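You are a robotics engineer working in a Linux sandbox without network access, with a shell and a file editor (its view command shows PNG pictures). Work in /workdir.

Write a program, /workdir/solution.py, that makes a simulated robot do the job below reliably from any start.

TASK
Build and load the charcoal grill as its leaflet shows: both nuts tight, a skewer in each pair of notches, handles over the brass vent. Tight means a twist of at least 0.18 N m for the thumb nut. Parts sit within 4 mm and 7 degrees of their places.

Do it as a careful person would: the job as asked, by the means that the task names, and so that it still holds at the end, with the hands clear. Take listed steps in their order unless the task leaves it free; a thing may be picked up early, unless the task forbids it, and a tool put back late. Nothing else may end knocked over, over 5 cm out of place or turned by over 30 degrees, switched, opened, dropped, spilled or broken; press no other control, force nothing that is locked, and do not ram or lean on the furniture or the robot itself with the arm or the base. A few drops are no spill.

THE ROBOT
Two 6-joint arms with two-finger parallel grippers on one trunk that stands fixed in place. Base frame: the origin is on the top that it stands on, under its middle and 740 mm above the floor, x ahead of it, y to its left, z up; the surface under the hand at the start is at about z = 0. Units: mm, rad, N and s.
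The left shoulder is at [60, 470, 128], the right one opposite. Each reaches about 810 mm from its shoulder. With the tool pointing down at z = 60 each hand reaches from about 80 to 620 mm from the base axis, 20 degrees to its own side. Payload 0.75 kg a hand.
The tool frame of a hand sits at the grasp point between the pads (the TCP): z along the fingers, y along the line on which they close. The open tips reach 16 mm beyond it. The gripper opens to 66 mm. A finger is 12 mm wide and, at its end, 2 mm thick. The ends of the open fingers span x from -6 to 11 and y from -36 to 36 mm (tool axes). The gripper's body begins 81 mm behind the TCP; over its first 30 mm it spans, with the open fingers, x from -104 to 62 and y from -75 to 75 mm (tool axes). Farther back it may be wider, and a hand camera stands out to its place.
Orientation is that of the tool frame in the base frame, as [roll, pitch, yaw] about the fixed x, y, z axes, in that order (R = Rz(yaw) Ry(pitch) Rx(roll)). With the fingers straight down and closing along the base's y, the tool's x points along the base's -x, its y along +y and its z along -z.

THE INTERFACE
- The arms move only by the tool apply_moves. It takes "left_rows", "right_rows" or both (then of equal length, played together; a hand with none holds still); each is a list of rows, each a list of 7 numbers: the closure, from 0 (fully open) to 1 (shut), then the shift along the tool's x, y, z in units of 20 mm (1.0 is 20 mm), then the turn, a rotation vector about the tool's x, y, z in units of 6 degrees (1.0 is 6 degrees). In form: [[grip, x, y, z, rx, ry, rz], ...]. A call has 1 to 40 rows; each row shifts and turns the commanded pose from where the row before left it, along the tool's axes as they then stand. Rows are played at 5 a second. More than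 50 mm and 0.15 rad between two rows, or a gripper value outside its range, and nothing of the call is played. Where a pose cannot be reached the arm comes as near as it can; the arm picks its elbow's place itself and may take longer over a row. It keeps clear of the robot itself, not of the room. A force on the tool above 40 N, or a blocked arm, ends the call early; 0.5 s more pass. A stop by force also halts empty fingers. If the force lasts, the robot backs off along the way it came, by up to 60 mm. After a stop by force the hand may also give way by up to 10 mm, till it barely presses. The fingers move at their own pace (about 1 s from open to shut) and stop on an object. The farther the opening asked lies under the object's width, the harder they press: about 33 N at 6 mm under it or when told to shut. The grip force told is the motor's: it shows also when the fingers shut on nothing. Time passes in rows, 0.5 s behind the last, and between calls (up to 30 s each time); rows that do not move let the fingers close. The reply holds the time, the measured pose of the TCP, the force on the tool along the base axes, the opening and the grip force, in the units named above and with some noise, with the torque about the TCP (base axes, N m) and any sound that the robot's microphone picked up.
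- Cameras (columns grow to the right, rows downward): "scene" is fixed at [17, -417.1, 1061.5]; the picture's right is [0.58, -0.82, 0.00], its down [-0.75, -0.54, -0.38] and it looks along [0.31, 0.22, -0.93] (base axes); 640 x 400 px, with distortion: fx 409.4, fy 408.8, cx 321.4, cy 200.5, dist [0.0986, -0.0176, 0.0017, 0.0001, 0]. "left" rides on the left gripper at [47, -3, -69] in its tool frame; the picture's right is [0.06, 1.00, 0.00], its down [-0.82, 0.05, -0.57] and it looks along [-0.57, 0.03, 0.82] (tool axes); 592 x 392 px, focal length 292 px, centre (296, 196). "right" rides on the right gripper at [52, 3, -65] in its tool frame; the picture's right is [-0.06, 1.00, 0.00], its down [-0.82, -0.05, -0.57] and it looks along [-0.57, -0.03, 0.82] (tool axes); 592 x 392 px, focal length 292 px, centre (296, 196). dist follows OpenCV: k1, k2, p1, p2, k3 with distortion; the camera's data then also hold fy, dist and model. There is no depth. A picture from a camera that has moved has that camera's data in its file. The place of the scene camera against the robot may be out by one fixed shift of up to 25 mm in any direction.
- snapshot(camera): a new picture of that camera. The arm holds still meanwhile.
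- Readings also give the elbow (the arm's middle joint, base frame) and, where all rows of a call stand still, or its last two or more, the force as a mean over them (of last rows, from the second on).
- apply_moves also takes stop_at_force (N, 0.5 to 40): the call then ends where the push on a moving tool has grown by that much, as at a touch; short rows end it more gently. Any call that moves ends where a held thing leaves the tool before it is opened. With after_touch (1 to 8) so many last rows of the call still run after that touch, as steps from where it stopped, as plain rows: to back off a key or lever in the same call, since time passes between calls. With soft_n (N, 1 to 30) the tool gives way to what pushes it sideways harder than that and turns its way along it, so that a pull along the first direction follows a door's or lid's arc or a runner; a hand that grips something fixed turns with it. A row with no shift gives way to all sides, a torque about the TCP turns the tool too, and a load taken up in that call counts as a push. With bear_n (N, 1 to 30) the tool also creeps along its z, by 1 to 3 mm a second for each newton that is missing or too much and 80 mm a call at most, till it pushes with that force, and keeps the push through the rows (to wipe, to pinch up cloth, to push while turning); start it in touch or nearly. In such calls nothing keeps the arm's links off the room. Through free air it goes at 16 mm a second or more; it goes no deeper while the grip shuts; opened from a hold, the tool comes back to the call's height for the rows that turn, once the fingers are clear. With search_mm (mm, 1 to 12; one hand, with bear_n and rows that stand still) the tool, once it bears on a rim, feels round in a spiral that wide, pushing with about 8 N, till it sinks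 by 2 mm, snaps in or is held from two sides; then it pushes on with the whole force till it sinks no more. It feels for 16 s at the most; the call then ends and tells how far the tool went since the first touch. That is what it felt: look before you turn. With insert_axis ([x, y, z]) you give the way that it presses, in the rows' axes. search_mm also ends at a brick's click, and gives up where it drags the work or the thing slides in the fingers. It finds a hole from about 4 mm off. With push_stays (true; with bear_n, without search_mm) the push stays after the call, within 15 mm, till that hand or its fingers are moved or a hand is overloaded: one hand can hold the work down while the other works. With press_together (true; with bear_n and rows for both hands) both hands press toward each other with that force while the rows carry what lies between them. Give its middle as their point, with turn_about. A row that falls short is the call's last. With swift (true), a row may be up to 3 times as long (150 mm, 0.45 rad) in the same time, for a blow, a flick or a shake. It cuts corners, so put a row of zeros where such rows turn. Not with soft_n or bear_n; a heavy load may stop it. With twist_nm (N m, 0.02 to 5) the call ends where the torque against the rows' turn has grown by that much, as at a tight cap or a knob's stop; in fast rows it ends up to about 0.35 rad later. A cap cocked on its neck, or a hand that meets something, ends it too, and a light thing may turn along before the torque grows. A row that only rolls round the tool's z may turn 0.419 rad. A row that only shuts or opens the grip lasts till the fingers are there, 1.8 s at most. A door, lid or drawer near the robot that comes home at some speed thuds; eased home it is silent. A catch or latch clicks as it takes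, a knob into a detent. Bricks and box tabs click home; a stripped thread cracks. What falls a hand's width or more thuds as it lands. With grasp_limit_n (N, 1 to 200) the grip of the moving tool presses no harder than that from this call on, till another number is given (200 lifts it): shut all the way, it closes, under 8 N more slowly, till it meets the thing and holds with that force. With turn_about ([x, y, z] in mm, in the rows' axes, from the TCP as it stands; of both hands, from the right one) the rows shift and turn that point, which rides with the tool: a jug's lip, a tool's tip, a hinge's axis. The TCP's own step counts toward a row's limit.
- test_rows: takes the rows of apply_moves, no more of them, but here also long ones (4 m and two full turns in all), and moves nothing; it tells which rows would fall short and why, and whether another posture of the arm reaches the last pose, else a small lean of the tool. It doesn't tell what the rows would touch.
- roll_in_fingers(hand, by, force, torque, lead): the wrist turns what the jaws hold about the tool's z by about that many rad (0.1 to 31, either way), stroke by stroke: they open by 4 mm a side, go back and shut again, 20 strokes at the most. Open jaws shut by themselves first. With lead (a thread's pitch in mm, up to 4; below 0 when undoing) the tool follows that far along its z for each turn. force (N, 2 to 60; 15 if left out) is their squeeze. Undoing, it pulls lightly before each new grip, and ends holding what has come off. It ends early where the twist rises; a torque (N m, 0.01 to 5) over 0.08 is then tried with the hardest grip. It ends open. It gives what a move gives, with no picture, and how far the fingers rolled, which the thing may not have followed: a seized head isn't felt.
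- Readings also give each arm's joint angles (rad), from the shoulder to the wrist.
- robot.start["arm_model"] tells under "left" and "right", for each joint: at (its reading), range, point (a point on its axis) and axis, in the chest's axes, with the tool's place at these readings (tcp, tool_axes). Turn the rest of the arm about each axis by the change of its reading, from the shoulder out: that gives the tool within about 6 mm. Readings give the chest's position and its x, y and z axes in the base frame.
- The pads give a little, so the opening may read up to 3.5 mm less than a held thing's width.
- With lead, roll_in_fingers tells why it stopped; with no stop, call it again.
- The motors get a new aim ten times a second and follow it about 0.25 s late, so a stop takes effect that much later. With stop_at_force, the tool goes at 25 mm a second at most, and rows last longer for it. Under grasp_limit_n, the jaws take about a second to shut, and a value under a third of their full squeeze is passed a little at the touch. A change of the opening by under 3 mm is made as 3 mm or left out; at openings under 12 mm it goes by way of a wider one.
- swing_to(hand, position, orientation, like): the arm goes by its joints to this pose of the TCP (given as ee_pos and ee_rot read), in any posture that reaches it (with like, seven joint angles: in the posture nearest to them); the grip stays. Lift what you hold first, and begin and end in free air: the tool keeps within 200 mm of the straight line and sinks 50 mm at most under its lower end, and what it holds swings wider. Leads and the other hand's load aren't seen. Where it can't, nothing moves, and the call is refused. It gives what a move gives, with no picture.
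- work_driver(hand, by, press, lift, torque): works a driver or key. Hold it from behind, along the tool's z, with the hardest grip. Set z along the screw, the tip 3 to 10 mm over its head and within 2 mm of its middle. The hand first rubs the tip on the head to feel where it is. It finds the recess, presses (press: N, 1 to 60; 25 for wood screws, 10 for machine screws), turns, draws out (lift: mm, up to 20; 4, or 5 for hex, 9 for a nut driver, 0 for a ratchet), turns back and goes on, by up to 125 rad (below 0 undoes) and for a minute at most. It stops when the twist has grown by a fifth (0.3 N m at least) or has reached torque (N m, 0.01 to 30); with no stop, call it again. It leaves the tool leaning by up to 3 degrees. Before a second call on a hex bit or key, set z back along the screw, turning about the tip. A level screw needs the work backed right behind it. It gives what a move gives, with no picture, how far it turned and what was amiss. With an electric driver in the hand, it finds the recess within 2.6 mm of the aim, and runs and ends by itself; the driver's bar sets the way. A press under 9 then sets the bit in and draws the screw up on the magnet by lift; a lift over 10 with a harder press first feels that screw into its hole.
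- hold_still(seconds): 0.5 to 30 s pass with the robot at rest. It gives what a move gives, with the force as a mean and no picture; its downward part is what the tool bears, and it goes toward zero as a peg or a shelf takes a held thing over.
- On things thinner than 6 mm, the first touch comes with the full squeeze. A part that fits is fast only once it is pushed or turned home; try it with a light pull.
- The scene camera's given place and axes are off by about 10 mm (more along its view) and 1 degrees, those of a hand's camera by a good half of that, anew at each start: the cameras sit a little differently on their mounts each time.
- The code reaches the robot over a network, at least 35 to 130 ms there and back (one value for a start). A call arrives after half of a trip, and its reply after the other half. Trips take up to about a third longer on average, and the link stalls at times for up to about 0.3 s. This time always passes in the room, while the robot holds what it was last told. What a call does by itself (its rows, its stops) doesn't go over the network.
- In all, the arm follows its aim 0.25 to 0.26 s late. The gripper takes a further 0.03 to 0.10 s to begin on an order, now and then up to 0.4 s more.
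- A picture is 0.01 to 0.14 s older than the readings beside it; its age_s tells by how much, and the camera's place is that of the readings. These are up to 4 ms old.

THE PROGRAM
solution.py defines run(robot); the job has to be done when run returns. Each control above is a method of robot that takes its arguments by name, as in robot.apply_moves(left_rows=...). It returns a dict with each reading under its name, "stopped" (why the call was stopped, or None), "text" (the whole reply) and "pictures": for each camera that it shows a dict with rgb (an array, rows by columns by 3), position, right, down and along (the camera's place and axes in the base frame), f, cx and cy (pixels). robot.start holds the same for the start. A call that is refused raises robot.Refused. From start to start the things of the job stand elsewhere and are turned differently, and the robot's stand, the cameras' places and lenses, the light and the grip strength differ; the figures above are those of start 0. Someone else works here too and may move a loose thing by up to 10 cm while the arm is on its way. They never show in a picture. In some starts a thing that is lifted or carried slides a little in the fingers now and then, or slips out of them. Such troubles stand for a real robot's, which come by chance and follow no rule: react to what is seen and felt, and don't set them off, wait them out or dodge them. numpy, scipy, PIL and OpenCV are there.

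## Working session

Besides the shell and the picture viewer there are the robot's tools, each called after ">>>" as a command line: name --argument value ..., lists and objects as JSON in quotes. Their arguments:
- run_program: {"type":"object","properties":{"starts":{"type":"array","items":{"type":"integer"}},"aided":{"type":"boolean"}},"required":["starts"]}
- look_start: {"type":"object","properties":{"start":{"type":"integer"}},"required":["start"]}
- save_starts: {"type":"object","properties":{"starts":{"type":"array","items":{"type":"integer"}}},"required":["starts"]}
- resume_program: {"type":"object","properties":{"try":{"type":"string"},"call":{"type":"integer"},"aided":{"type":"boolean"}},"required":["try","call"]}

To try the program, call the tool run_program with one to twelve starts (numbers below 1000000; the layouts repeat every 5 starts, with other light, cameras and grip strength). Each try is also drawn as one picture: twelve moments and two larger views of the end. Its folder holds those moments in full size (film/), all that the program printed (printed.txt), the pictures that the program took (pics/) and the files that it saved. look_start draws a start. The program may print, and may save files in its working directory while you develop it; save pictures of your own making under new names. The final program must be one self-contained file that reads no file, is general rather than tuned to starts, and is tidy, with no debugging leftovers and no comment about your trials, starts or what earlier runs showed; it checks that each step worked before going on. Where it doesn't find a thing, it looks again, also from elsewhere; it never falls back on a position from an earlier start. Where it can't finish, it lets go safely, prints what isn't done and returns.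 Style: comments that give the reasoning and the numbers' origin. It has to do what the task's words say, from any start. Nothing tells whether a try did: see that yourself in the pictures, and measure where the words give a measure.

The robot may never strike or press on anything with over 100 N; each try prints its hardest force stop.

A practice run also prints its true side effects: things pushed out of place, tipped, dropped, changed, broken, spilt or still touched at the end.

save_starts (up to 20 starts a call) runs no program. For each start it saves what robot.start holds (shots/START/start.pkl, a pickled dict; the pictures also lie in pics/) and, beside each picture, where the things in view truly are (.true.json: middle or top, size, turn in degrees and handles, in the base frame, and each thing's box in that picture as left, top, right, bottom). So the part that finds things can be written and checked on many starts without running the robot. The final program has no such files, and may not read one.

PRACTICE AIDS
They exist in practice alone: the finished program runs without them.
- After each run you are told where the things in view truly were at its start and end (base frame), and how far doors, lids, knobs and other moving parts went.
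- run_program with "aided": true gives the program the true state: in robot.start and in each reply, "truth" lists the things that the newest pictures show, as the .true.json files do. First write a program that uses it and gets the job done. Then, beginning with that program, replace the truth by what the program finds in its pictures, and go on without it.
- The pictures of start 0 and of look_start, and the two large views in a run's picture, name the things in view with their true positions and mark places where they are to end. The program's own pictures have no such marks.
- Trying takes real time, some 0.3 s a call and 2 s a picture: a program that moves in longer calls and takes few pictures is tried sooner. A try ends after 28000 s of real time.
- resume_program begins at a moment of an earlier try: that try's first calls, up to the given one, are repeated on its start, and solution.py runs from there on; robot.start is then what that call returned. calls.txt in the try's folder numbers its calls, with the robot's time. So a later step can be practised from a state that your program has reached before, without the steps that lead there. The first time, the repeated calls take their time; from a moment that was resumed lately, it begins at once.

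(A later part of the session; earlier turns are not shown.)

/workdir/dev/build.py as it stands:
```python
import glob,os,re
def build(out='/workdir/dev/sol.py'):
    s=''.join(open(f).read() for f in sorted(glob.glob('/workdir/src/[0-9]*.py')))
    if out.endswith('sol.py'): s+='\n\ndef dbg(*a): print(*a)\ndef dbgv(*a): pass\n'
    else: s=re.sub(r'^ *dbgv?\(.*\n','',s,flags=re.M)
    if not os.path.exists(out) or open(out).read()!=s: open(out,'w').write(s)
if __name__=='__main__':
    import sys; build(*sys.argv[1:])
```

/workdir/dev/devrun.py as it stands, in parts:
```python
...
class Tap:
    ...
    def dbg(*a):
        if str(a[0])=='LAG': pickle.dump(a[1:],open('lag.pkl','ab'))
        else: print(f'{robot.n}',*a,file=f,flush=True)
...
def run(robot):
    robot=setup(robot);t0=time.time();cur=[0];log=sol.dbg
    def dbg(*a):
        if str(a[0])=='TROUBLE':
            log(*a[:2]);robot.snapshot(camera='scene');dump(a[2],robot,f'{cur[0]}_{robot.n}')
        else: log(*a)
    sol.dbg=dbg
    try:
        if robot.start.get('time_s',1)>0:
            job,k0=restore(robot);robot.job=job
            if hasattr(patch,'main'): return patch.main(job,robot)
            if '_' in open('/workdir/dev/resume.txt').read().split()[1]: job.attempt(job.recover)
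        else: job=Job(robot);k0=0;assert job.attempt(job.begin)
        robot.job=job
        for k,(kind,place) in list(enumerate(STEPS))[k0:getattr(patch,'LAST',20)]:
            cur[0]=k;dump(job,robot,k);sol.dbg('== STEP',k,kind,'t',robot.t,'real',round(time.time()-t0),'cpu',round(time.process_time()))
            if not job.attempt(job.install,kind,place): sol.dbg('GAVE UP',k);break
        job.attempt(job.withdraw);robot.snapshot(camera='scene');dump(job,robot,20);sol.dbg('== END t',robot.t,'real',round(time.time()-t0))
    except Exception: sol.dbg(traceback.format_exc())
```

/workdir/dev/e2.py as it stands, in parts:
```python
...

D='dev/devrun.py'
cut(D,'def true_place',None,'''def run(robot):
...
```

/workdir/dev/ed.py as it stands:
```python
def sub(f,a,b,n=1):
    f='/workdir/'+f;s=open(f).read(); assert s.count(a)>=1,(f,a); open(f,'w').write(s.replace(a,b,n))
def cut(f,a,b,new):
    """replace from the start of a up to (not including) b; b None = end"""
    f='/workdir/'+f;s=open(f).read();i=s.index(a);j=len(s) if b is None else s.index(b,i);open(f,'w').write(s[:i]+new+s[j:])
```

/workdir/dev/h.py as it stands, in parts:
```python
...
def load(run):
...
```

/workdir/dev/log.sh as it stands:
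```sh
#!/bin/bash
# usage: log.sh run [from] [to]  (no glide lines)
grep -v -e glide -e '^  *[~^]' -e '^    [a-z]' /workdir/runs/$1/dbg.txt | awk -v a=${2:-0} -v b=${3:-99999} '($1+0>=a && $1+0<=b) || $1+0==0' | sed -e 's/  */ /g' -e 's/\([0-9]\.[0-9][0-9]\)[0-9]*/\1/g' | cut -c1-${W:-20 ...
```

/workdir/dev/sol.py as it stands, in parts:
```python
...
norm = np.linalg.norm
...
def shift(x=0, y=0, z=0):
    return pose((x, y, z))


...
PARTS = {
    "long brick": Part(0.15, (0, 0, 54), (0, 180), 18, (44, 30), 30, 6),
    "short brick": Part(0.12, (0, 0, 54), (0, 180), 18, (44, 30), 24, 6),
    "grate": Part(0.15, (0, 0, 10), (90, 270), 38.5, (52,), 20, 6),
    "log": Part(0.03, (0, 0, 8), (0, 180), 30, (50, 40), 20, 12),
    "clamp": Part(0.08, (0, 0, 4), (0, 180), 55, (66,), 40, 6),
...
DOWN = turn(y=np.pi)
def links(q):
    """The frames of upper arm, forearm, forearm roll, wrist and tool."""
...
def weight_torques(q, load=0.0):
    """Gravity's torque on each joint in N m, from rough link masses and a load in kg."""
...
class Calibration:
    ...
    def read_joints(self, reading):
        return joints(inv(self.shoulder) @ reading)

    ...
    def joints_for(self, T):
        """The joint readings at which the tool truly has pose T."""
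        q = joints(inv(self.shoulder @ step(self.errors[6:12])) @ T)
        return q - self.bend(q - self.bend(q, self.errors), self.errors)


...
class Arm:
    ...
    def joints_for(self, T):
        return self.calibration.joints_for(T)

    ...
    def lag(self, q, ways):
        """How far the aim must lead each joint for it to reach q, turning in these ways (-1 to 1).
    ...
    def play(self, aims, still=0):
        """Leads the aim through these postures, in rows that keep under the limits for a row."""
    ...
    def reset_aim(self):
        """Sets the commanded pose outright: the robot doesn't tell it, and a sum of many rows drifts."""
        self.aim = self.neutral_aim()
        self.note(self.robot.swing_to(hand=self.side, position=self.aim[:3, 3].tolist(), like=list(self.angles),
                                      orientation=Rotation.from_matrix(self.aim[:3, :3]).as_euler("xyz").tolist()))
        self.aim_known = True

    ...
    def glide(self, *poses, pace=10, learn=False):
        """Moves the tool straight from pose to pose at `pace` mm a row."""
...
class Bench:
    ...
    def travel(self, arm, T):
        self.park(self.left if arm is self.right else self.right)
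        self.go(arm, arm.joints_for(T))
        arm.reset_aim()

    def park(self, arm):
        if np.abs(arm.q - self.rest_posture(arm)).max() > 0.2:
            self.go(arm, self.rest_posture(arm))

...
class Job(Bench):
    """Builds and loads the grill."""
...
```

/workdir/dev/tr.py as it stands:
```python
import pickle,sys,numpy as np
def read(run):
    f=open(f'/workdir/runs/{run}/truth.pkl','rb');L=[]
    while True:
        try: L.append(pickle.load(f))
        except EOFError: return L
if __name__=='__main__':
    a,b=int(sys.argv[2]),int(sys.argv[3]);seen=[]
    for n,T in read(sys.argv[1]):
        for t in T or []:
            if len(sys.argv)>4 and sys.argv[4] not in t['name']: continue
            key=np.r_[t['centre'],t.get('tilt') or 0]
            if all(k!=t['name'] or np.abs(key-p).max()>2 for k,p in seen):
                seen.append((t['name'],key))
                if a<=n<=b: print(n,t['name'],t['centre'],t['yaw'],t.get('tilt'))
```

```bash
cd /workdir && cat > dev/gl.sh <<'E'
#!/bin/bash
awk -v a=$2 -v b=$3 '$1+0>=a && $1+0<=b' /workdir/runs/$1/dbg.txt | sed -e 's/  */ /g' -e 's/\([0-9]\.[0-9][0-9]\)[0-9]*/\1/g' -e 's/\. / /g' -e 's/\.\]/]/g' -e 's/-0 /0 /g' | grep -v ' feel' | cut -c1-${W:-110}
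E
chmod +x dev/gl.sh; dev/gl.sh 043_start32 136 157; dev/gl.sh 043_start32 192 206;  dev/gl.sh 043_start29 276 290; python dev/tr.py 043_start29 270 900 long;  python dev/tr.py 043_start32 240 900 long
```

```text
136 glide [-1.2 1 0.7] [-0.3 0 -0.2] [-1.7 3.2 -3.3 -2.4 5.5 2.1] [-1 1 1 -1 -1 1]
137 glide [-0.5 1.6 1.3] [-0.3 -0.1 0 ] [-1.3 -0.4 4.8 -1.5 1.5 -0.8] [ 0 0 1 0 -1 -0]
138 glide [-1.1 -1.3 -6.6] [0.5 0.1 0 ] [ -1.7 -1.3 -19.7 1.7 13 -1.8] [ 0 0 1 0 -1 -0]
139 glide [-0.8 0.4 0.9] [-0.2 -0.1 0 ] [-1.8 4.7 -5.6 0.3 5.5 -1 ] [ 0 0 1 0 -1 -0]
140 glide [-0.1 1.2 1.4] [ 0.2 0.1 -0.1] [ -0.8 -7.7 18.7 -0.7 -14.4 0.6] [-1 1 1 0 -1 -1]
141 glide [-1.1 -1.5 -6.7] [ 0.7 0.3 -0.2] [-1 -7.8 -8.3 0.2 3.2 1.9] [ 0 1 1 0 -1 -0]
142 glide [ 0.2 -0.6 -1.2] [ 0.2 0 -0.1] [ 0.3 -0.9 -2.5 1 0.8 1.5] [ 0 1 1 0 -1 -0]
143 gripped long brick 17.4
144 glide [ 0.4 -0.1 -0.3] [-0.1 0 0 ] [ 0.7 1.5 -3.8 0 3.7 0.1] [0 -1 -1 0 1 -0]
145 hold long brick [-1.8 0.1 1.5 -0.1 1.9 -0.1] 0.91 17.4
148 hold long brick [ 0.3 -0.1 -0.3 0.3 -0.2 0 ] 0.91 17.3
148 sight [-0.1 0.1 0 0 0 0.1] (1.0, 140)
149 glide [ 0.7 -0.5 1.6] [-0.1 0 0.1] [ 3.3 0.7 4.8 -1.6 -7.1 2.4] [ 1 1 1 -1 -1 -0]
150 hold long brick [-0.2 0.6 0.7 0.2 -0.4 0.1] 0.94 17.3
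151 glide [1.8 0.9 0.8] [ 0.1 -0.1 0.2] [ 2.3 -3.5 7.1 -0.3 -1.6 -1.9] [-1 -1 1 -1 -1 0]
152 glide [-1.5 1.3 0.3] [-0.1 -0.1 0.1] [-3.9 1.3 -0.5 -3.2 0.1 -5.1] [-1 1 -1 0 1 -1]
153 glide [-0.3 0.3 0.4] [-0.1 0.1 0.3] [-0.7 -0.9 2.8 -1 -4.3 -5.4] [-1 1 -1 -1 1 -1]
153 led in [-0.3 -0.5 28.4 0 0 0 ]
154 glide [0.2 1.1 1.9] [ 0.1 -0.1 0.1] [-1.9 1.5 4.8 0.4 -3.3 -3.1] [ 1 1 1 0 -1 -1]
155 glide [0.2 1.6 1.1] [ 0 0 0.1] [-2.4 -1.9 6.5 -0.1 -3.7 -3.6] [-1 1 1 0 -1 -1]
156 glide [0.1 2.5 2.9] [ 0.2 -0.4 0 ] [-3.3 3.1 6.5 -2.2 -2.2 -2.2] [-1 1 1 0 -1 -1]
156 lowered 0 0 1.42 [ 3 0 1.4 0 0 0 ] 17.4
157 hold long brick [ 0.6 0 -0.9 0.1 0.7 0 ] 0.98 17.4
192 glide [1 0.6 3.3] [0.2 0.4 0.2] [ 0.8 5.4 2.3 2.3 0.5 -2.4] [-1 1 1 1 -1 -1]
193 glide [0.8 1.1 2.1] [ 0.3 0.2 0 ] [ 1.3 1.8 4.1 -0.6 0.7 1.7] [0 1 1 0 -1 0]
194 glide [ 0.4 -0.7 -0.5] [0 0 0.1] [ 0.7 1.4 -4.1 0.9 2.3 -0.9] [0 1 1 0 -1 0]
195 glide [ 0.6 -0.2 1.7] [ 0.1 0.2 -0.2] [ 0.8 4.8 -2 1 1 3.8] [ 0 1 1 0 -1 -0]
196 gripped long brick 17.3
197 glide [ 0.4 1 -0.1] [-0.1 -0.1 0 ] [ 0.2 -7 10.9 0 -7.3 0.1] [ 0 -1 -1 0 1 0]
198 hold long brick [ 1.8 -0.1 -0.7 0.1 -0.2 -0.1] 0.94 17.3
201 hold long brick [0.3 0.6 0.3 0.1 0 0.2] 0.93 17.3
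201 sight [ 0.5 -0.3 0 0 0 0.1] (0.98, 146)
202 glide [0.2 0.5 0.7] [-0.1 0.2 0 ] [0 -3.6 8.1 -0.5 -8.1 -0.5] [ 0 1 1 0 -1 1]
203 hold long brick [-0.4 0.1 0 0.1 0.3 -0.2] 1.0 17.3
204 glide [ 1.1 -1.7 -0.4] [0 0.1 0.1] [ 3.3 1.4 -3.7 1.7 0.5 1.6] [ 1 1 -1 0 -1 1]
205 glide [-9.3 0.5 -0.8] [-0.9 0.8 0.1] [-14.3 2.4 -6.6 -7.1 -15.3 -15.2] [-1 1 -1 1 1 -1]
206 glide [-15.9 4.4 -1.4] [-1.2 1 0.2] [-29.2 0.2 -5 -10.8 -20.5 -29.8] [-1 1 -1 -1 -1 -1]
206 led in [ 1.5 16.8 26.7 0 0 0 ]
276 glide [ 2.8 -1.3 0.1] [ 0.3 0.2 -0.7] [ 3.8 -2.9 4.6 6.7 -2.8 14.6] [0 1 1 0 -1 -0]
277 glide [ 2.1 -1.4 -0.2] [ 0.3 0.1 -0.3] [ 3.1 -0.7 0.2 5.8 0.6 6.9] [0 1 1 0 -1 -0]
278 glide [ 1.6 -1.9 -0.2] [ 0.3 -0.1 -0.1] [ 3.7 3.8 -6.5 3.7 6.1 4.7] [0 1 1 0 -1 -0]
279 glide [ 2.4 0 9 ] [ 0.7 -1 0.4] [ 3.8 17 4.9 1.3 -0.7 -3.6] [ 1 1 1 1 -1 1]
279 lowered -0.1 2.9 27.38 [ 1.6 -0.4 27.4 0 0 0 ] 18.4
279 TROUBLE the long brick does not go in
280 TRUTH differs case [ 283 -158 53] yaw -103.0 tilt 0 13
282 glide [ 23.1 -17.3 1.8] [1.9 0.7 0.3] [49.9 -0.2 6.1 32.4 -0.6 41.4] [ 0 -1 -1 0 1 1]
282 spot [200 0] 0
285 hold long brick [-9 -0.2 0.8 0.5 7.5 -0.9] 0.96 17.3
286 glide [29.4 -6.4 1.7] [ 0.2 -1.7 0.1] [50 0.2 1.9 30.1 8.7 39.3] [ 0 1 1 -1 -1 1]
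287 glide [27.1 -6.2 1.9] [ 0.1 -1.3 0 ] [48.1 2 0.5 23.1 8.1 40 ] [ 1 1 1 1 -1 1]
289 glide [ 25.9 -10.4 0.4] [ 0.6 -1 -1.1] [49.5 1.8 -4.3 18.7 8.9 62 ] [0 -1 -1 1 1 -1]
280 long firebrick [323.0, -223.0, 55.0] -103.0 2
280 long firebrick [329.0, -119.0, 84.0] -103.0 8
285 long firebrick [245.0, -17.0, 132.0] 179.0 4
295 long firebrick [226.0, -19.0, 39.0] -179.0 18
425 long firebrick [424.0, 55.0, 128.0] 1.0 3
428 long firebrick [196.0, -4.0, 126.0] 0.0 1
437 long firebrick [226.0, -23.0, 40.0] -173.0 14
437 long firebrick [198.0, 3.0, 39.0] 4.0 0
447 long firebrick [225.0, -21.0, 40.0] -173.0 11
455 long firebrick [214.0, -14.0, 34.0] -156.0 43
455 long firebrick [187.0, 61.0, 9.0] 14.0 90
497 long firebrick [419.0, 111.0, 127.0] -6.0 0
509 long firebrick [211.0, -4.0, 9.0] -160.0 90
509 long firebrick [185.0, 69.0, 9.0] 20.0 90
509 long firebrick [198.0, 37.0, 27.0] 1.0 90
310 long firebrick [319.0, -201.0, 55.0] 80.0 2
310 long firebrick [327.0, -106.0, 91.0] -111.0 18
316 long firebrick [239.0, -28.0, 121.0] -150.0 16
326 long firebrick [226.0, 3.0, 38.0] -175.0 26
454 long firebrick [449.0, 44.0, 127.0] 2.0 9
457 long firebrick [180.0, 0.0, 128.0] 30.0 1
466 long firebrick [222.0, 29.0, 9.0] -141.0 90
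466 long firebrick [142.0, 61.0, 19.0] 28.0 102
596 long firebrick [407.0, 100.0, 130.0] -6.0 1
599 long firebrick [183.0, 2.0, 128.0] 30.0 1
608 long firebrick [135.0, 74.0, 9.0] 34.0 90
608 long firebrick [163.0, 35.0, 27.0] 34.0 90
```

```bash
cd /workdir/dev && cat lagv.py | head -30; cat > t.py <<'E'
from h import *
def read(run):
    f=open(f'/workdir/runs/{run}/lag.pkl','rb');L=[]
    while True:
        try: L.append(pickle.load(f))
        except EOFError: return L
np.set_printoptions(precision=1)
for run in('043_start25','043_start31','043_start33','043_start34','043_start32','035_start27'):
    L=[l for l in read(run) if l[0]=='right'][:(25 if '32' in run else 999)]
    R=[];S=[]
    for side,kind,q,w,aim,dq in L:
        tq=weight_torques(q,PARTS[kind].mass if kind else 0);fr=np.array([1.7,4.5+1.25*abs(tq[1]),8,2,4,2])/1000
        R.append((aim-q-(w*fr-tq*[0,.0027,.0027,0,0,0]))*1000);S.append(norm((links(q)[-1]-links(q-dq)[-1])[:3,3]))
    R=np.array(R);S=np.array(S);W=np.array([l[3] for l in L])
    print(run,len(L))
    for a,b in((0,5),(5,5.9),(5.9,6.1),(6.1,8),(8,10),(10,20)):
        m=(S>a)&(S<=b)&(W[:,1]>.9)&(W[:,2]>.9)
        if m.sum()>2: print('  ',a,b,m.sum(),R[m][:,[1,2,4]].mean(0),R[m][:,[1,2,4]].std(0))
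E
python t.py
```

```text
from h import *
def recs(run):
    f=open(f'/workdir/runs/{run}/lag.pkl','rb');R=[]
    while True:
        try: R.append(pickle.load(f))
        except EOFError: return R
class A:
    learnt_lag=np.zeros((2,6))
if __name__=='__main__':
  for run in sys.argv[1:]:
    G=[]
    for side,kind,q,w,aim,dq in recs(run):
        if side!='right' or w[1]<.9 or w[2]<.9: continue
        a=A();a.held=kind and Body(kind,None)
        d=(links(aim)[-1]-links(q+Arm.lag(a,q,w))[-1])[:3,3]
        if G and G[-1][0]==kind and norm(G[-1][1]-q)<.3: G[-1][2].append(d)
        else: G.append((kind,q,[d]))
    print(run)
    print(' | '.join(f"{(k or '-')[:5]} {np.mean(d,0).round().astype(int)}".replace('  ',' ').replace('[ ','[') for k,q,d in G))
043_start25 148
   5 5.9 3 [-2.6  0.4 -4. ] [3.5 2.6 5.7]
   5.9 6.1 52 [-0.4 -0.6  1.2] [5.1 6.1 4.8]
   6.1 8 18 [ 1.5 -1.4  0.8] [3.6 5.2 4.7]
   8 10 54 [ 0.7 -0.8  0.2] [2.8 4.4 4.4]
043_start31 137
   5.9 6.1 47 [-0.2 -0.   1.3] [4.4 4.2 3.9]
   6.1 8 17 [-0.3  0.6  1. ] [2.9 5.8 5.9]
   8 10 54 [ 1.  -0.6  1.5] [3.4 4.7 4.3]
043_start33 118
   5.9 6.1 33 [-2.2  0.   2.4] [3.7 3.7 3.5]
   6.1 8 18 [-0.3  0.7 -0.4] [3.5 5.3 4.7]
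   8 10 55 [-0.2  0.2  0.8] [2.6 3.4 3.5]
   10 20 3 [ 0.2 -4.3  5.2] [2.4 2.4 2.7]
043_start34 144
   5 5.9 6 [-1.2 -0.7  1.9] [2.5 2.5 2.6]
   5.9 6.1 48 [-1.   0.5  0.4] [3.7 4.1 4.4]
   6.1 8 18 [ 0.2 -1.3  1.6] [2.9 4.3 3.1]
   8 10 59 [0.1 0.2 0.2] [3.2 4.6 4. ]
043_start32 25
   5.9 6.1 13 [-0.1 -3.2 -6.6] [3.3 4.3 9.1]
   6.1 8 4 [ 2.1 -3.1 -1.5] [1.3 2.9 6. ]
   8 10 5 [-1.   3.4 -5.1] [3.6 6.7 6.5]
035_start27 184
   5.9 6.1 98 [-0.4 -4.   5.5] [4.3 8.2 8.1]
   6.1 8 22 [ 1.4 -4.   4.1] [5.1 7.9 8.4]
   8 10 47 [-0.5 -1.9  4. ] [3.8 6.6 6.5]
```

```bash
cd /workdir/dev && python - <<'E'
from ed import *
sub('dev/devrun.py',"    try:\n        if robot.start","    try:\n        if hasattr(patch,'fresh'): return patch.fresh(Job(robot),robot)\n        if robot.start")
E
cat > patch.py <<'E'
from h import *
def fresh(job,robot):
    arm=job.right;job.park(job.left)
    for P in((330,-200,200),(400,20,200)):
        T=shift(*P)@DOWN;job.travel(arm,T)
        for name,up,rows in(('now',6,[0]),('soft',6,[6,3,1,0]),('slow',6,[6,5,4,3,2,1,0]),('long',14,[7,0]),('longsoft',14,[7,3,1,0]),('ramp',0,0)):
            E=[]
            for k in range(10):
                arm.reset_aim();q=lambda z:arm.joints_for(shift(z=z)@T);w=np.clip((q(0)-q(6))/.002,-1,1)
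                A=lambda z,s:q(z)+arm.lag(q(z),s*w)
                if name=='ramp': arm.play([A(3,-1),A(6,-1),A(6,0),A(5,1),A(2.5,1),A(1,1),A(.3,1),A(0,1)],still=1)
                else: arm.play([A(0,-1),A(up,-1)]+[A(z,1) for z in rows],still=1)
                E.append((arm.tool-T)[:3,3])
            E=np.array(E);sol.dbg(P,name,E.mean(0),(E.std(0)*100).round(),E[:,2])
        # small steps
        for st in(1,2):
            arm.glide(shift(z=30)@T,shift(z=20)@T);o=[]
            for k in range(10):
                a=arm.tool;arm.play([arm.calibration.read_joints(shift(z=-st)@arm.aim)],still=1);o.append((arm.tool-a)[2,3])
            sol.dbg('steps',st,np.array(o))
E
```

```text
(no output)
```

>>> run_program --starts '[32]' --aided true

```text
start 32: the program ran to its end; ended at 364 s after 269 calls; force stops 0; side effects: none; picture: runs/044_start32/film.png
truly, at the start (base frame, mm): grill case middle [270.0, -140.0, 53.0], turned -98.0 degrees; long firebrick middle [256.0, 42.0, 39.0], turned 2.0 degrees; long firebrick middle [233.0, 103.0, 39.0], turned -13.0 degrees; long firebrick middle [447.0, 46.0, 39.0], turned 1.0 degrees; long firebrick middle [407.0, 100.0, 39.0], turned -6.0 degrees; short firebrick middle [231.0, 153.0, 39.0], turned -11.0 degrees; short firebrick middle [346.0, 173.0, 39.0], turned -23.0 degrees; fire grate middle [459.0, -471.0, 9.0], turned -86.0 degrees; charcoal log middle [497.0, -20.0, 13.0], turned 13.0 degrees; charcoal log middle [484.0, -153.0, 13.0], turned 9.0 degrees; charcoal log middle [489.0, -242.0, 13.0], turned -12.0 degrees; brick clamp middle [194.0, 246.0, 14.0], turned -117.0 degrees; brick clamp middle [589.0, 129.0, 14.0], turned -58.0 degrees; skewer rest middle [382.0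, -159.0, 10.0], turned -97.0 degrees; skewer rest middle [437.0, -166.0, 10.0], turned -90.0 degrees; tuna skewer middle [276.0, -363.0, 15.0], turned -89.0 degrees
truly, at the end (base frame, mm): grill case middle [270.0, -140.0, 53.0], turned -98.0 degrees; long firebrick middle [256.0, 42.0, 39.0], turned 2.0 degrees; long firebrick middle [233.0, 103.0, 39.0], turned -13.0 degrees; long firebrick middle [447.0, 46.0, 39.0], turned 1.0 degrees; long firebrick middle [407.0, 100.0, 39.0], turned -6.0 degrees; short firebrick middle [231.0, 153.0, 39.0], turned -11.0 degrees; short firebrick middle [346.0, 173.0, 39.0], turned -23.0 degrees; fire grate middle [459.0, -471.0, 9.0], turned -86.0 degrees; charcoal log middle [497.0, -20.0, 13.0], turned 13.0 degrees; charcoal log middle [484.0, -153.0, 13.0], turned 9.0 degrees; charcoal log middle [489.0, -242.0, 13.0], turned -12.0 degrees; brick clamp middle [194.0, 246.0, 14.0], turned -117.0 degrees; brick clamp middle [589.0, 129.0, 14.0], turned -58.0 degrees; skewer rest middle [382.0, -159.0, 10.0], turned -97.0 degrees; skewer rest middle [437.0, -166.0, 10.0], turned -90.0 degrees; tuna skewer middle [276.0, -363.0, 15.0], turned -89.0 degrees
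```

```bash
cd /workdir && dev/log.sh 044_start32
```

```text
25 (330, -200, 200) now [ 0.6 0.4 -1.2] [78. 39. 99.] [-1.4 -1.3 -0.2 0. -1.6 0.5 -1.4 -2.2 -3. -1.2]
45 (330, -200, 200) soft [0.5 0.6 0.3] [56. 37. 69.] [-0.2 0.1 0.7 -0.2 0.2 1.7 1.4 0.4 -0.4 -0.3]
65 (330, -200, 200) slow [0.4 0.5 0.2] [34. 25. 72.] [ 0.1 -0.6 0. 0.2 1.6 0.5 -1. 0.2 1.2 0.2]
85 (330, -200, 200) long [0.6 0.5 0.5] [35. 47. 92.] [ 1.6 0.7 1. -1.3 -0.2 0.5 0.7 0.6 -0.8 1.7]
105 (330, -200, 200) longsoft [0.5 0.5 0.3] [26. 37. 73.] [-0.5 -0.7 1.7 0.5 0.1 -0.5 0.5 0.7 1.1 -0.1]
125 (330, -200, 200) ramp [ 0.2 0.5 -0.3] [36. 19. 50.] [-0.5 -0.3 -0.1 0.1 -0.2 -1.2 0.3 -0.2 0.5 -1. ]
136 steps 1 [-1.1 -1.6 -1.2 0. -0.8 -2.5 -0.4 0. -0.7 -1.7]
147 steps 2 [-2.1 -1.5 -1.7 -2.9 -1. -1.5 -2.7 -1.9 -1.8 -1.8]
169 (400, 20, 200) now [-25.7 -36.8 -22.7] [ 57. 57. 283.] [-22.8 -22.3 -19.4 -25.7 -24.7 -19.8 -28.8 -22.9 -20.3 -20.5]
189 (400, 20, 200) soft [-25.4 -36.9 -21.5] [ 48. 50. 246.] [-24. -22.2 -18.6 -22.1 -20.2 -27.3 -20.3 -21.4 -20.2 -18.9]
209 (400, 20, 200) slow [-25. -36.5 -24.3] [ 25. 39. 486.] [-22. -22. -22.1 -31.2 -20.3 -35.5 -21.9 -19.9 -22.2 -25.7]
229 (400, 20, 200) long [-25.3 -37. -23.1] [ 43. 50. 346.] [-21.1 -21.3 -22.8 -21.9 -21.1 -22.1 -22.3 -23.7 -33.2 -21.3]
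249 (400, 20, 200) longsoft [-25.4 -36.8 -21.5] [ 27. 46. 276.] [-17. -27.8 -24.3 -19.9 -20.1 -21.6 -22. -20.4 -22.1 -20.2]
269 (400, 20, 200) ramp [-25.4 -36.9 -22.6] [ 38. 47. 334.] [-21.4 -22.5 -23. -30.8 -19.4 -21.5 -20. -26.1 -19.1 -22.6]
269 Traceback (most recent call last):
 File "/workdir/dev/devrun.py", line 60, in run
 File "/workdir/dev/patch.py", line 17, in fresh
sol.Trouble: the right arm can't reach there
```

```bash
cd /workdir && : > dev/patch.py && wc -l src/*.py && cat src/10_geo.py src/20_parts.py src/30_kin.py
```

```text
  140 src/10_geo.py
   95 src/20_parts.py
   97 src/30_kin.py
  247 src/40_view.py
  191 src/50_find.py
  195 src/60_arm.py
  355 src/70_bench.py
  352 src/80_job.py
 1672 total
import collections
import contextlib
import functools
import itertools
import re

import cv2
import numpy as np
from scipy.spatial import ConvexHull
from scipy.spatial.transform import Rotation

DEG = np.pi / 180
norm = np.linalg.norm


# ---------------------------------------------------------------- geometry
# A pose is a 4 x 4 matrix in mm. A step is a shift and a rotation vector.

def pose(p=(0, 0, 0), R=np.eye(3)):
    T = np.eye(4)
    T[:3, 3], T[:3, :3] = p, R
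    return T


def inv(T):
    return pose(-T[:3, :3].T @ T[:3, 3], T[:3, :3].T)


def carry(T, points):
    return np.asarray(points, float) @ T[:3, :3].T + T[:3, 3]


def shift(x=0, y=0, z=0):
    return pose((x, y, z))


def turn(x=0, y=0, z=0):
    return pose(R=cv2.Rodrigues(np.array([x, y, z], float))[0])


def flat(x, y, z=0, yaw=0):
    return shift(x, y, z) @ turn(z=yaw)


def step(d):
    return shift(*d[:3]) @ turn(*d[3:])


def between(A, B):
    """The step, in A's axes, that leads from pose A to pose B."""
    T = inv(A) @ B
    return np.r_[T[:3, 3], Rotation.from_matrix(T[:3, :3]).as_rotvec()]


def yaw_of(T):
    return np.arctan2(T[1, 0], T[0, 0])


def unit(v):
    return v / (norm(v, axis=-1, keepdims=True) + 1e-12)


def box(x0, x1, y0, y1, z0, z1):
    return np.array(list(itertools.product((x0, x1), (y0, y1), (z0, z1))), float)


def loft(*layers):
    """Corners of a solid through level rectangles (x0, x1, y0, y1, z)."""
    return np.vstack([box(*layer, layer[4])[::2] for layer in layers])


def lathe(x, y, *rings, sides=16):
    """Corners of an upright round solid through rings (radius, z)."""
    angles = np.arange(sides) * 2 * np.pi / sides
    return np.array([[x + r * np.cos(a), y + r * np.sin(a), z] for r, z in rings for a in angles])


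class Shape:
    """A union of convex solids, with points sampled along its true edges."""

    def __init__(self, solids, spacing=3.0, crease=37 * DEG):
        self.solids = solids
        self.planes, self.spheres, samples = [], [], []
        for k, corners in enumerate(solids):
            hull = ConvexHull(corners)
            faces = hull.equations
            self.planes.append(np.unique(faces.round(5), axis=0))
            self.spheres.append(self.sphere(corners))
            for a, neighbours in enumerate(hull.neighbors):
                for j, b in enumerate(neighbours):
                    if b < a or faces[a, :3] @ faces[b, :3] > 0.9999:
                        continue
                    p, q = corners[np.delete(hull.simplices[a], j)]
                    n = max(1, round(norm(q - p) / spacing))
                    samples += [[*(p + (q - p) * t), *unit(q - p), *faces[a, :3], *faces[b, :3], k]
                                for t in (np.arange(n) + 0.5) / n]
        samples = np.array(samples)
        points, _, left, right, owner = np.split(samples, [3, 6, 9, 12], axis=1)
        # An edge is false where another solid covers it or continues one of its faces.
        for k, planes in enumerate(self.planes):
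            for probe in (points + 0.3 * left - 0.1 * right, points + 0.3 * right - 0.1 * left):
                covered = (probe @ planes[:, :3].T + planes[:, 3] < 0.02).all(1)
                owner[covered & (owner[:, 0] != k)] = -1
        self.points, self.along, self.left, self.right, _ = np.split(
            samples[owner[:, 0] >= 0], [3, 6, 9, 12], axis=1)
        # Facets of a round surface show only where they form its outline.
        self.smooth = (self.left * self.right).sum(1) > np.cos(crease)
        self.corners = np.vstack(solids)
        self.low, self.high = self.corners.min(0), self.corners.max(0)
        self.centre, self.radius = self.sphere(self.corners)

    @staticmethod
    def sphere(corners):
        centre = (corners.min(0) + corners.max(0)) / 2
        return centre, norm(corners - centre, axis=1).max()

    def hides(self, eye, points, margin):
        """Which of the points (own frame) lie behind the shape, grown by margin."""
        length = norm(points - eye, axis=1)
        rays = (points - eye) / length[:, None]

        def near(centre, radius):
            t = rays @ (centre - eye)
            return (norm(centre - eye) ** 2 - t * t < (radius + margin) ** 2) & (t - radius < length)

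        hidden = np.zeros(len(points), bool)
        if near(self.centre, self.radius).any():
            for planes, sphere in zip(self.planes, self.spheres):
                i = np.nonzero(near(*sphere) & ~hidden)[0]
                if len(i):
                    slope = rays[i] @ planes[:, :3].T + 1e-12
                    t = -(planes[:, :3] @ eye + planes[:, 3] - margin) / slope
                    enter = np.where(slope < 0, t, 0).max(1)
                    leave = np.where(slope > 0, t, 1e9).min(1)
                    hidden[i] = (enter < leave - 0.1) & (enter < length[i] - 0.6 - 3 * max(margin, 0))
        return hidden

    def distance(self, points):
        """A lower bound on each point's distance from the shape; below 0 inside."""
        return np.min([(points @ p[:, :3].T + p[:, 3]).max(1) for p in self.planes], axis=0)


# ---------------------------------------------------------------- the kit
# Sizes are those of the kit's parts, in mm. Each part's frame lies under its middle.

def case_solids():
    solids = [box(-110.5, 110.5, -65.5, 65.5, 11, FLOOR),
              loft((-87.7, 87.7, -42.7, 42.7, FLOOR), (-87.7, 87.7, -42.7, 42.7, HEARTH - 2.2),
                   (-86.2, 86.2, -41.2, 41.2, HEARTH))]
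    for s in (-1, 1):
        solids += [loft(*[(-110.5, 110.5, s * 65.5, s * y, z) for y, z in ((62.5, 11), (62.5, RIM - 2), (63.8, RIM))]),
                   loft(*[(s * 110.5, s * x, -65.5, 65.5, z) for x, z in ((107.5, 11), (107.5, RIM - 2), (108.8, RIM))]),
                   box(s * 110.5, s * 136, -13.6, 13.6, 11, 20),
                   lathe(s * STUD_X, 0, (6.05, 20), (6.05, BRICK_TOP)),
                   lathe(s * STUD_X, 0, (2.9, BRICK_TOP), (2.9, STUD_TOP - 0.5), sides=12)]
    return solids


def grate_solids():
    solids = []
    for s in (-1, 1):
        solids += [box(-86.5, 86.5, s * 34, s * 41.5, 0, 8), box(s * 79, s * 86.5, -34, 34, 0, 8)]
        solids += [box(s * x - 1.75, s * x + 1.75, -34, 34, 0, 18) for x in (17.5, 37.5, 72.5)]
        solids += [box(s * x - 2.75, s * x + 2.75, -34, 34, 0, 8) for x in (5.5, 27.5, 49.5, 60.5)]
    return solids


def log_solids():
    section = ((15, 13), (-15, 13), (7.5, 0), (-7.5, 0), (7.5, 26), (-7.5, 26))
    return [np.array([[x, y, z] for x in (-34.7, 34.7) for y, z in section])]


def clamp_solids():
    """Length along x; the pins lie toward +y and the hole, for whose rim a thin disc stands, toward -y."""
    solids = [box(-66.3, 66.3, -27.5, 27.5, 12, 15), lathe(0, -15.5, (3.9, 14), (3.9, 15.15), sides=24)]
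    for s in (-1, 1):
        solids += [box(s * 63.3, s * 66.3, -27.5, 27.5, 0, 12),
                   lathe(s * PIN_Y, 15.5, (2.5, 15), (2.5, 25.5), (1.7, 27), sides=12)]
    return solids


def rest_solids():
    solids = [box(-88, 88, -7, 7, 0, 12)]
    solids += [box(s * 88, s * 104, t * 3.4, t * 7, 0, 12) for s in (-1, 1) for t in (-1, 1)]
    gaps = (-90, *NOTCHES, 90)
    return solids + [loft((a + 3, b - 3, -3, 3, 12), (a + 8, b - 8, -3, 3, 20)) for a, b in zip(gaps, gaps[1:])]


def skewer_solids():
    """The frame lies under the middle cube; the handle points toward -x."""
    def rod(radius, x0, x1):
        return lathe(0, 10.5, (radius, x0), (radius, x1), sides=12)[:, [2, 0, 1]]

    return ([box(x - 8.75, x + 8.75, -10.6, 10.6, 0.5, 20.5) for x in (-28.5, 0, 28.5)]
            + [rod(8.7, -20, 20), rod(2, -69, 69), box(-99, -69, -4.1, 4.1, 8.7, 12.3)])


FLOOR, HEARTH, RIM, BRICK_TOP, CLAMP_TOP, STUD_TOP = 16.5, 40.5, 62.5, 94.5, 97.3, 107
TRAY = 4  # the skewers lie this high, on a tray
STUD_X, PIN_Y, NOTCHES = 125, 54, (-63, -21, 21, 63)
PITCH, THREAD = 1.0, 6.7  # a nut goes down 1 mm a turn, and this far from where it first bites
TWIST = 0.23  # N m: safely over the 0.18 asked for, and under the 0.28 at which the pads slip on a nut
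SHAPES = {
    "case": Shape(case_solids(), 4),
    "long brick": Shape([box(-53, 53, -9, 9, 0, 78)]),
    "short brick": Shape([box(-43, 43, -9, 9, 0, 78)]),
    "grate": Shape(grate_solids(), 5),
    "log": Shape(log_solids(), crease=70 * DEG),
    "clamp": Shape(clamp_solids()),
    "nut": Shape([lathe(0, 0, (12.8, 0), (12.8, 13), (10.2, 16), sides=32)]),
    "rest": Shape(rest_solids()),
    "skewer": Shape(skewer_solids()),
    # An A3 sheet that leans back by 30 degrees; its frame lies at the middle of its foot.
    "leaflet": Shape([carry(turn(y=30 * DEG), box(0, 2, -210, 210, 0, 297))], 6),
    # The hand cameras see only a wall's foot; higher up, room is left for a window sill.
    "wall": Shape([box(0, 200, -900, 900, -100, 900), box(-60, 0, -900, 900, 370, 900)], 500),
    "clutter": Shape([box(0, 900, -900, 900, -200, 0)], 500),
    "mast": Shape([lathe(0, 0, (55, 0), (55, 60), sides=8), lathe(0, 0, (30, 60), (30, 900), sides=8)], 30),
    "arm stand": Shape([lathe(0, 0, (105, 0), (105, 25), (70, 80), (70, 170))], 30),
}

# How a part is taken: where the fingertips go in its frame, the tool's turns about the vertical
# in degrees, the part's width between the fingers, the openings to come with, and, for a tight
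# spot, how far the grip may slide along the part (mm) and lean across it (degrees).
Part = collections.namedtuple("Part", "mass tips turns width openings slide lean squeeze", defaults=[200])
PARTS = {
    "long brick": Part(0.15, (0, 0, 54), (0, 180), 18, (44, 30), 30, 6),
    "short brick": Part(0.12, (0, 0, 54), (0, 180), 18, (44, 30), 24, 6),
    "grate": Part(0.15, (0, 0, 10), (90, 270), 38.5, (52,), 20, 6),
    "log": Part(0.03, (0, 0, 8), (0, 180), 30, (50, 40), 20, 12),
    "clamp": Part(0.08, (0, 0, 4), (0, 180), 55, (66,), 40, 6),
    "nut": Part(0.03, (0, 0, 3), range(0, 360, 30), 25.6, (46, 34), 0, 0),
    "rest": Part(0.08, (0, 0, 2.5), (0, 180), 14, (34, 22), 76, 24),
    "skewer": Part(0.03, (-80, 0, 5), (0,), 8, (22,), 0, 24, 10),  # the full squeeze can break its handle
}


# ---------------------------------------------------------------- arm geometry
# Six joints: waist, shoulder, elbow, forearm roll, wrist pitch, wrist roll. The link
# lengths are those of the robot's arm model. Poses here are relative to the shoulder.

UPPER_ARM, FOREARM, HAND = np.array([60.0, 0, 300]), 300.0, 200.0
DOWN = turn(y=np.pi)


def links(q):
    """The frames of upper arm, forearm, forearm roll, wrist and tool."""
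    upper = turn(z=q[0]) @ turn(y=q[1])
    fore = upper @ shift(*UPPER_ARM) @ turn(y=q[2])
    roll = fore @ turn(z=q[3])
    wrist = roll @ shift(z=FOREARM) @ turn(y=q[4])
    return upper, fore, roll, wrist, wrist @ shift(z=HAND) @ turn(z=q[5])


def joints(T):
    """Joint angles of a tool pose, with the elbow up; out of reach the arm is stretched."""
    wrist = T[:3, 3] - HAND * T[:3, 2]
    a, b, d = norm(UPPER_ARM), FOREARM, norm(wrist)
    kink = np.arctan2(UPPER_ARM[0], UPPER_ARM[2])
    waist = np.arctan2(wrist[1], wrist[0])
    shoulder = (np.arctan2(norm(wrist[:2]), wrist[2]) - kink
                - np.arccos(np.clip((a * a + d * d - b * b) / (2 * a * d), -1, 1)))
    elbow = np.pi + kink - np.arccos(np.clip((a * a + b * b - d * d) / (2 * a * b), -1, 1))
    M = inv(turn(z=waist) @ turn(y=shoulder + elbow)) @ T
    return np.array([waist, shoulder, elbow, np.arctan2(M[1, 2], M[0, 2]),
                     np.arccos(np.clip(M[2, 2], -1, 1)), np.arctan2(M[2, 1], -M[2, 0])])


def weight_torques(q, load=0.0):
    """Gravity's torque on each joint in N m, from rough link masses and a load in kg."""
    upper, fore, roll, wrist, tool = links(q)
    masses = [(0.79, carry(upper, 0.68 * UPPER_ARM)), (0.33, carry(fore, (0, 0, 120))),
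              (0.41, carry(roll, (0, 0, 240))), (0.12, carry(wrist, (0, 0, 45))),
              (0.62, carry(tool, (-20, 0, -110))), (load, tool[:3, 3])]
    torques = np.zeros(6)
    for j, (frame, column) in enumerate(((upper, 1), (fore, 1), (roll, 2), (wrist, 1), (tool, 2))):
        lever = sum(kg * (centre - frame[:3, 3]) for kg, centre in masses[j:])
        torques[j + 1] = 0.00981 * (lever[0] * frame[1, column] - lever[1] * frame[0, column])
    return torques


class Calibration:
    """Maps an arm's readings to where its tool and camera truly are.

    The unknowns are six joint zeros, the stand's pose, the camera's pose on its mount and
    how far each joint bends per N m. SPREAD is their size before anything is seen, after
    the tolerances stated for the robot.
    """

    SPREAD = np.r_[[0.04] * 6, [6] * 3, [0.008] * 3, [5] * 3, [0.012] * 3, [0.004] * 6]

    def __init__(self, shoulder, mount):
        self.shoulder, self.mount = shoulder, mount
        self.errors = np.zeros(len(self.SPREAD))

    def read_joints(self, reading):
        return joints(inv(self.shoulder) @ reading)

    def read_pose(self, q):
        return self.shoulder @ links(q)[-1]

    def bend(self, q, errors):
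        return errors[:6] + errors[18:24] * weight_torques(q)

    def tool(self, q, change=0):
        errors = self.errors + change
        return self.shoulder @ step(errors[6:12]) @ links(q + self.bend(q, errors))[-1]

    def camera_in_tool(self, change=0):
        return self.mount @ step((self.errors + change)[12:18])

    def camera(self, q, change=0):
        return self.tool(q, change) @ self.camera_in_tool(change)

    def camera_slopes(self, q):
        """The camera's step per unit of each unknown."""
        here = self.camera(q)
        changes = np.diag(self.SPREAD * 0.01)
        return np.array([between(here, self.camera(q, c)) / c.sum() for c in changes]).T

    def joints_for(self, T):
        """The joint readings at which the tool truly has pose T."""
        q = joints(inv(self.shoulder @ step(self.errors[6:12])) @ T)
        return q - self.bend(q - self.bend(q, self.errors), self.errors)


def finger_solids(opening):
    """Both fingers in the tool frame: a tapering blade on a round root."""
    blade = np.vstack([box(-1.5, 8.5, 0, 1.5, 16, 16)[::2],
                       [[-23, 4.5, -60], [29, 4.5, -60], [24.5, 33.5, -60], [-23, 33.5, -60]]])
    root = box(0, 26, 11, 45, -75, -44)
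    return [(solid + (0, opening / 2, 0)) * (1, s, 1) for solid in (blade, root) for s in (-1, 1)]
```

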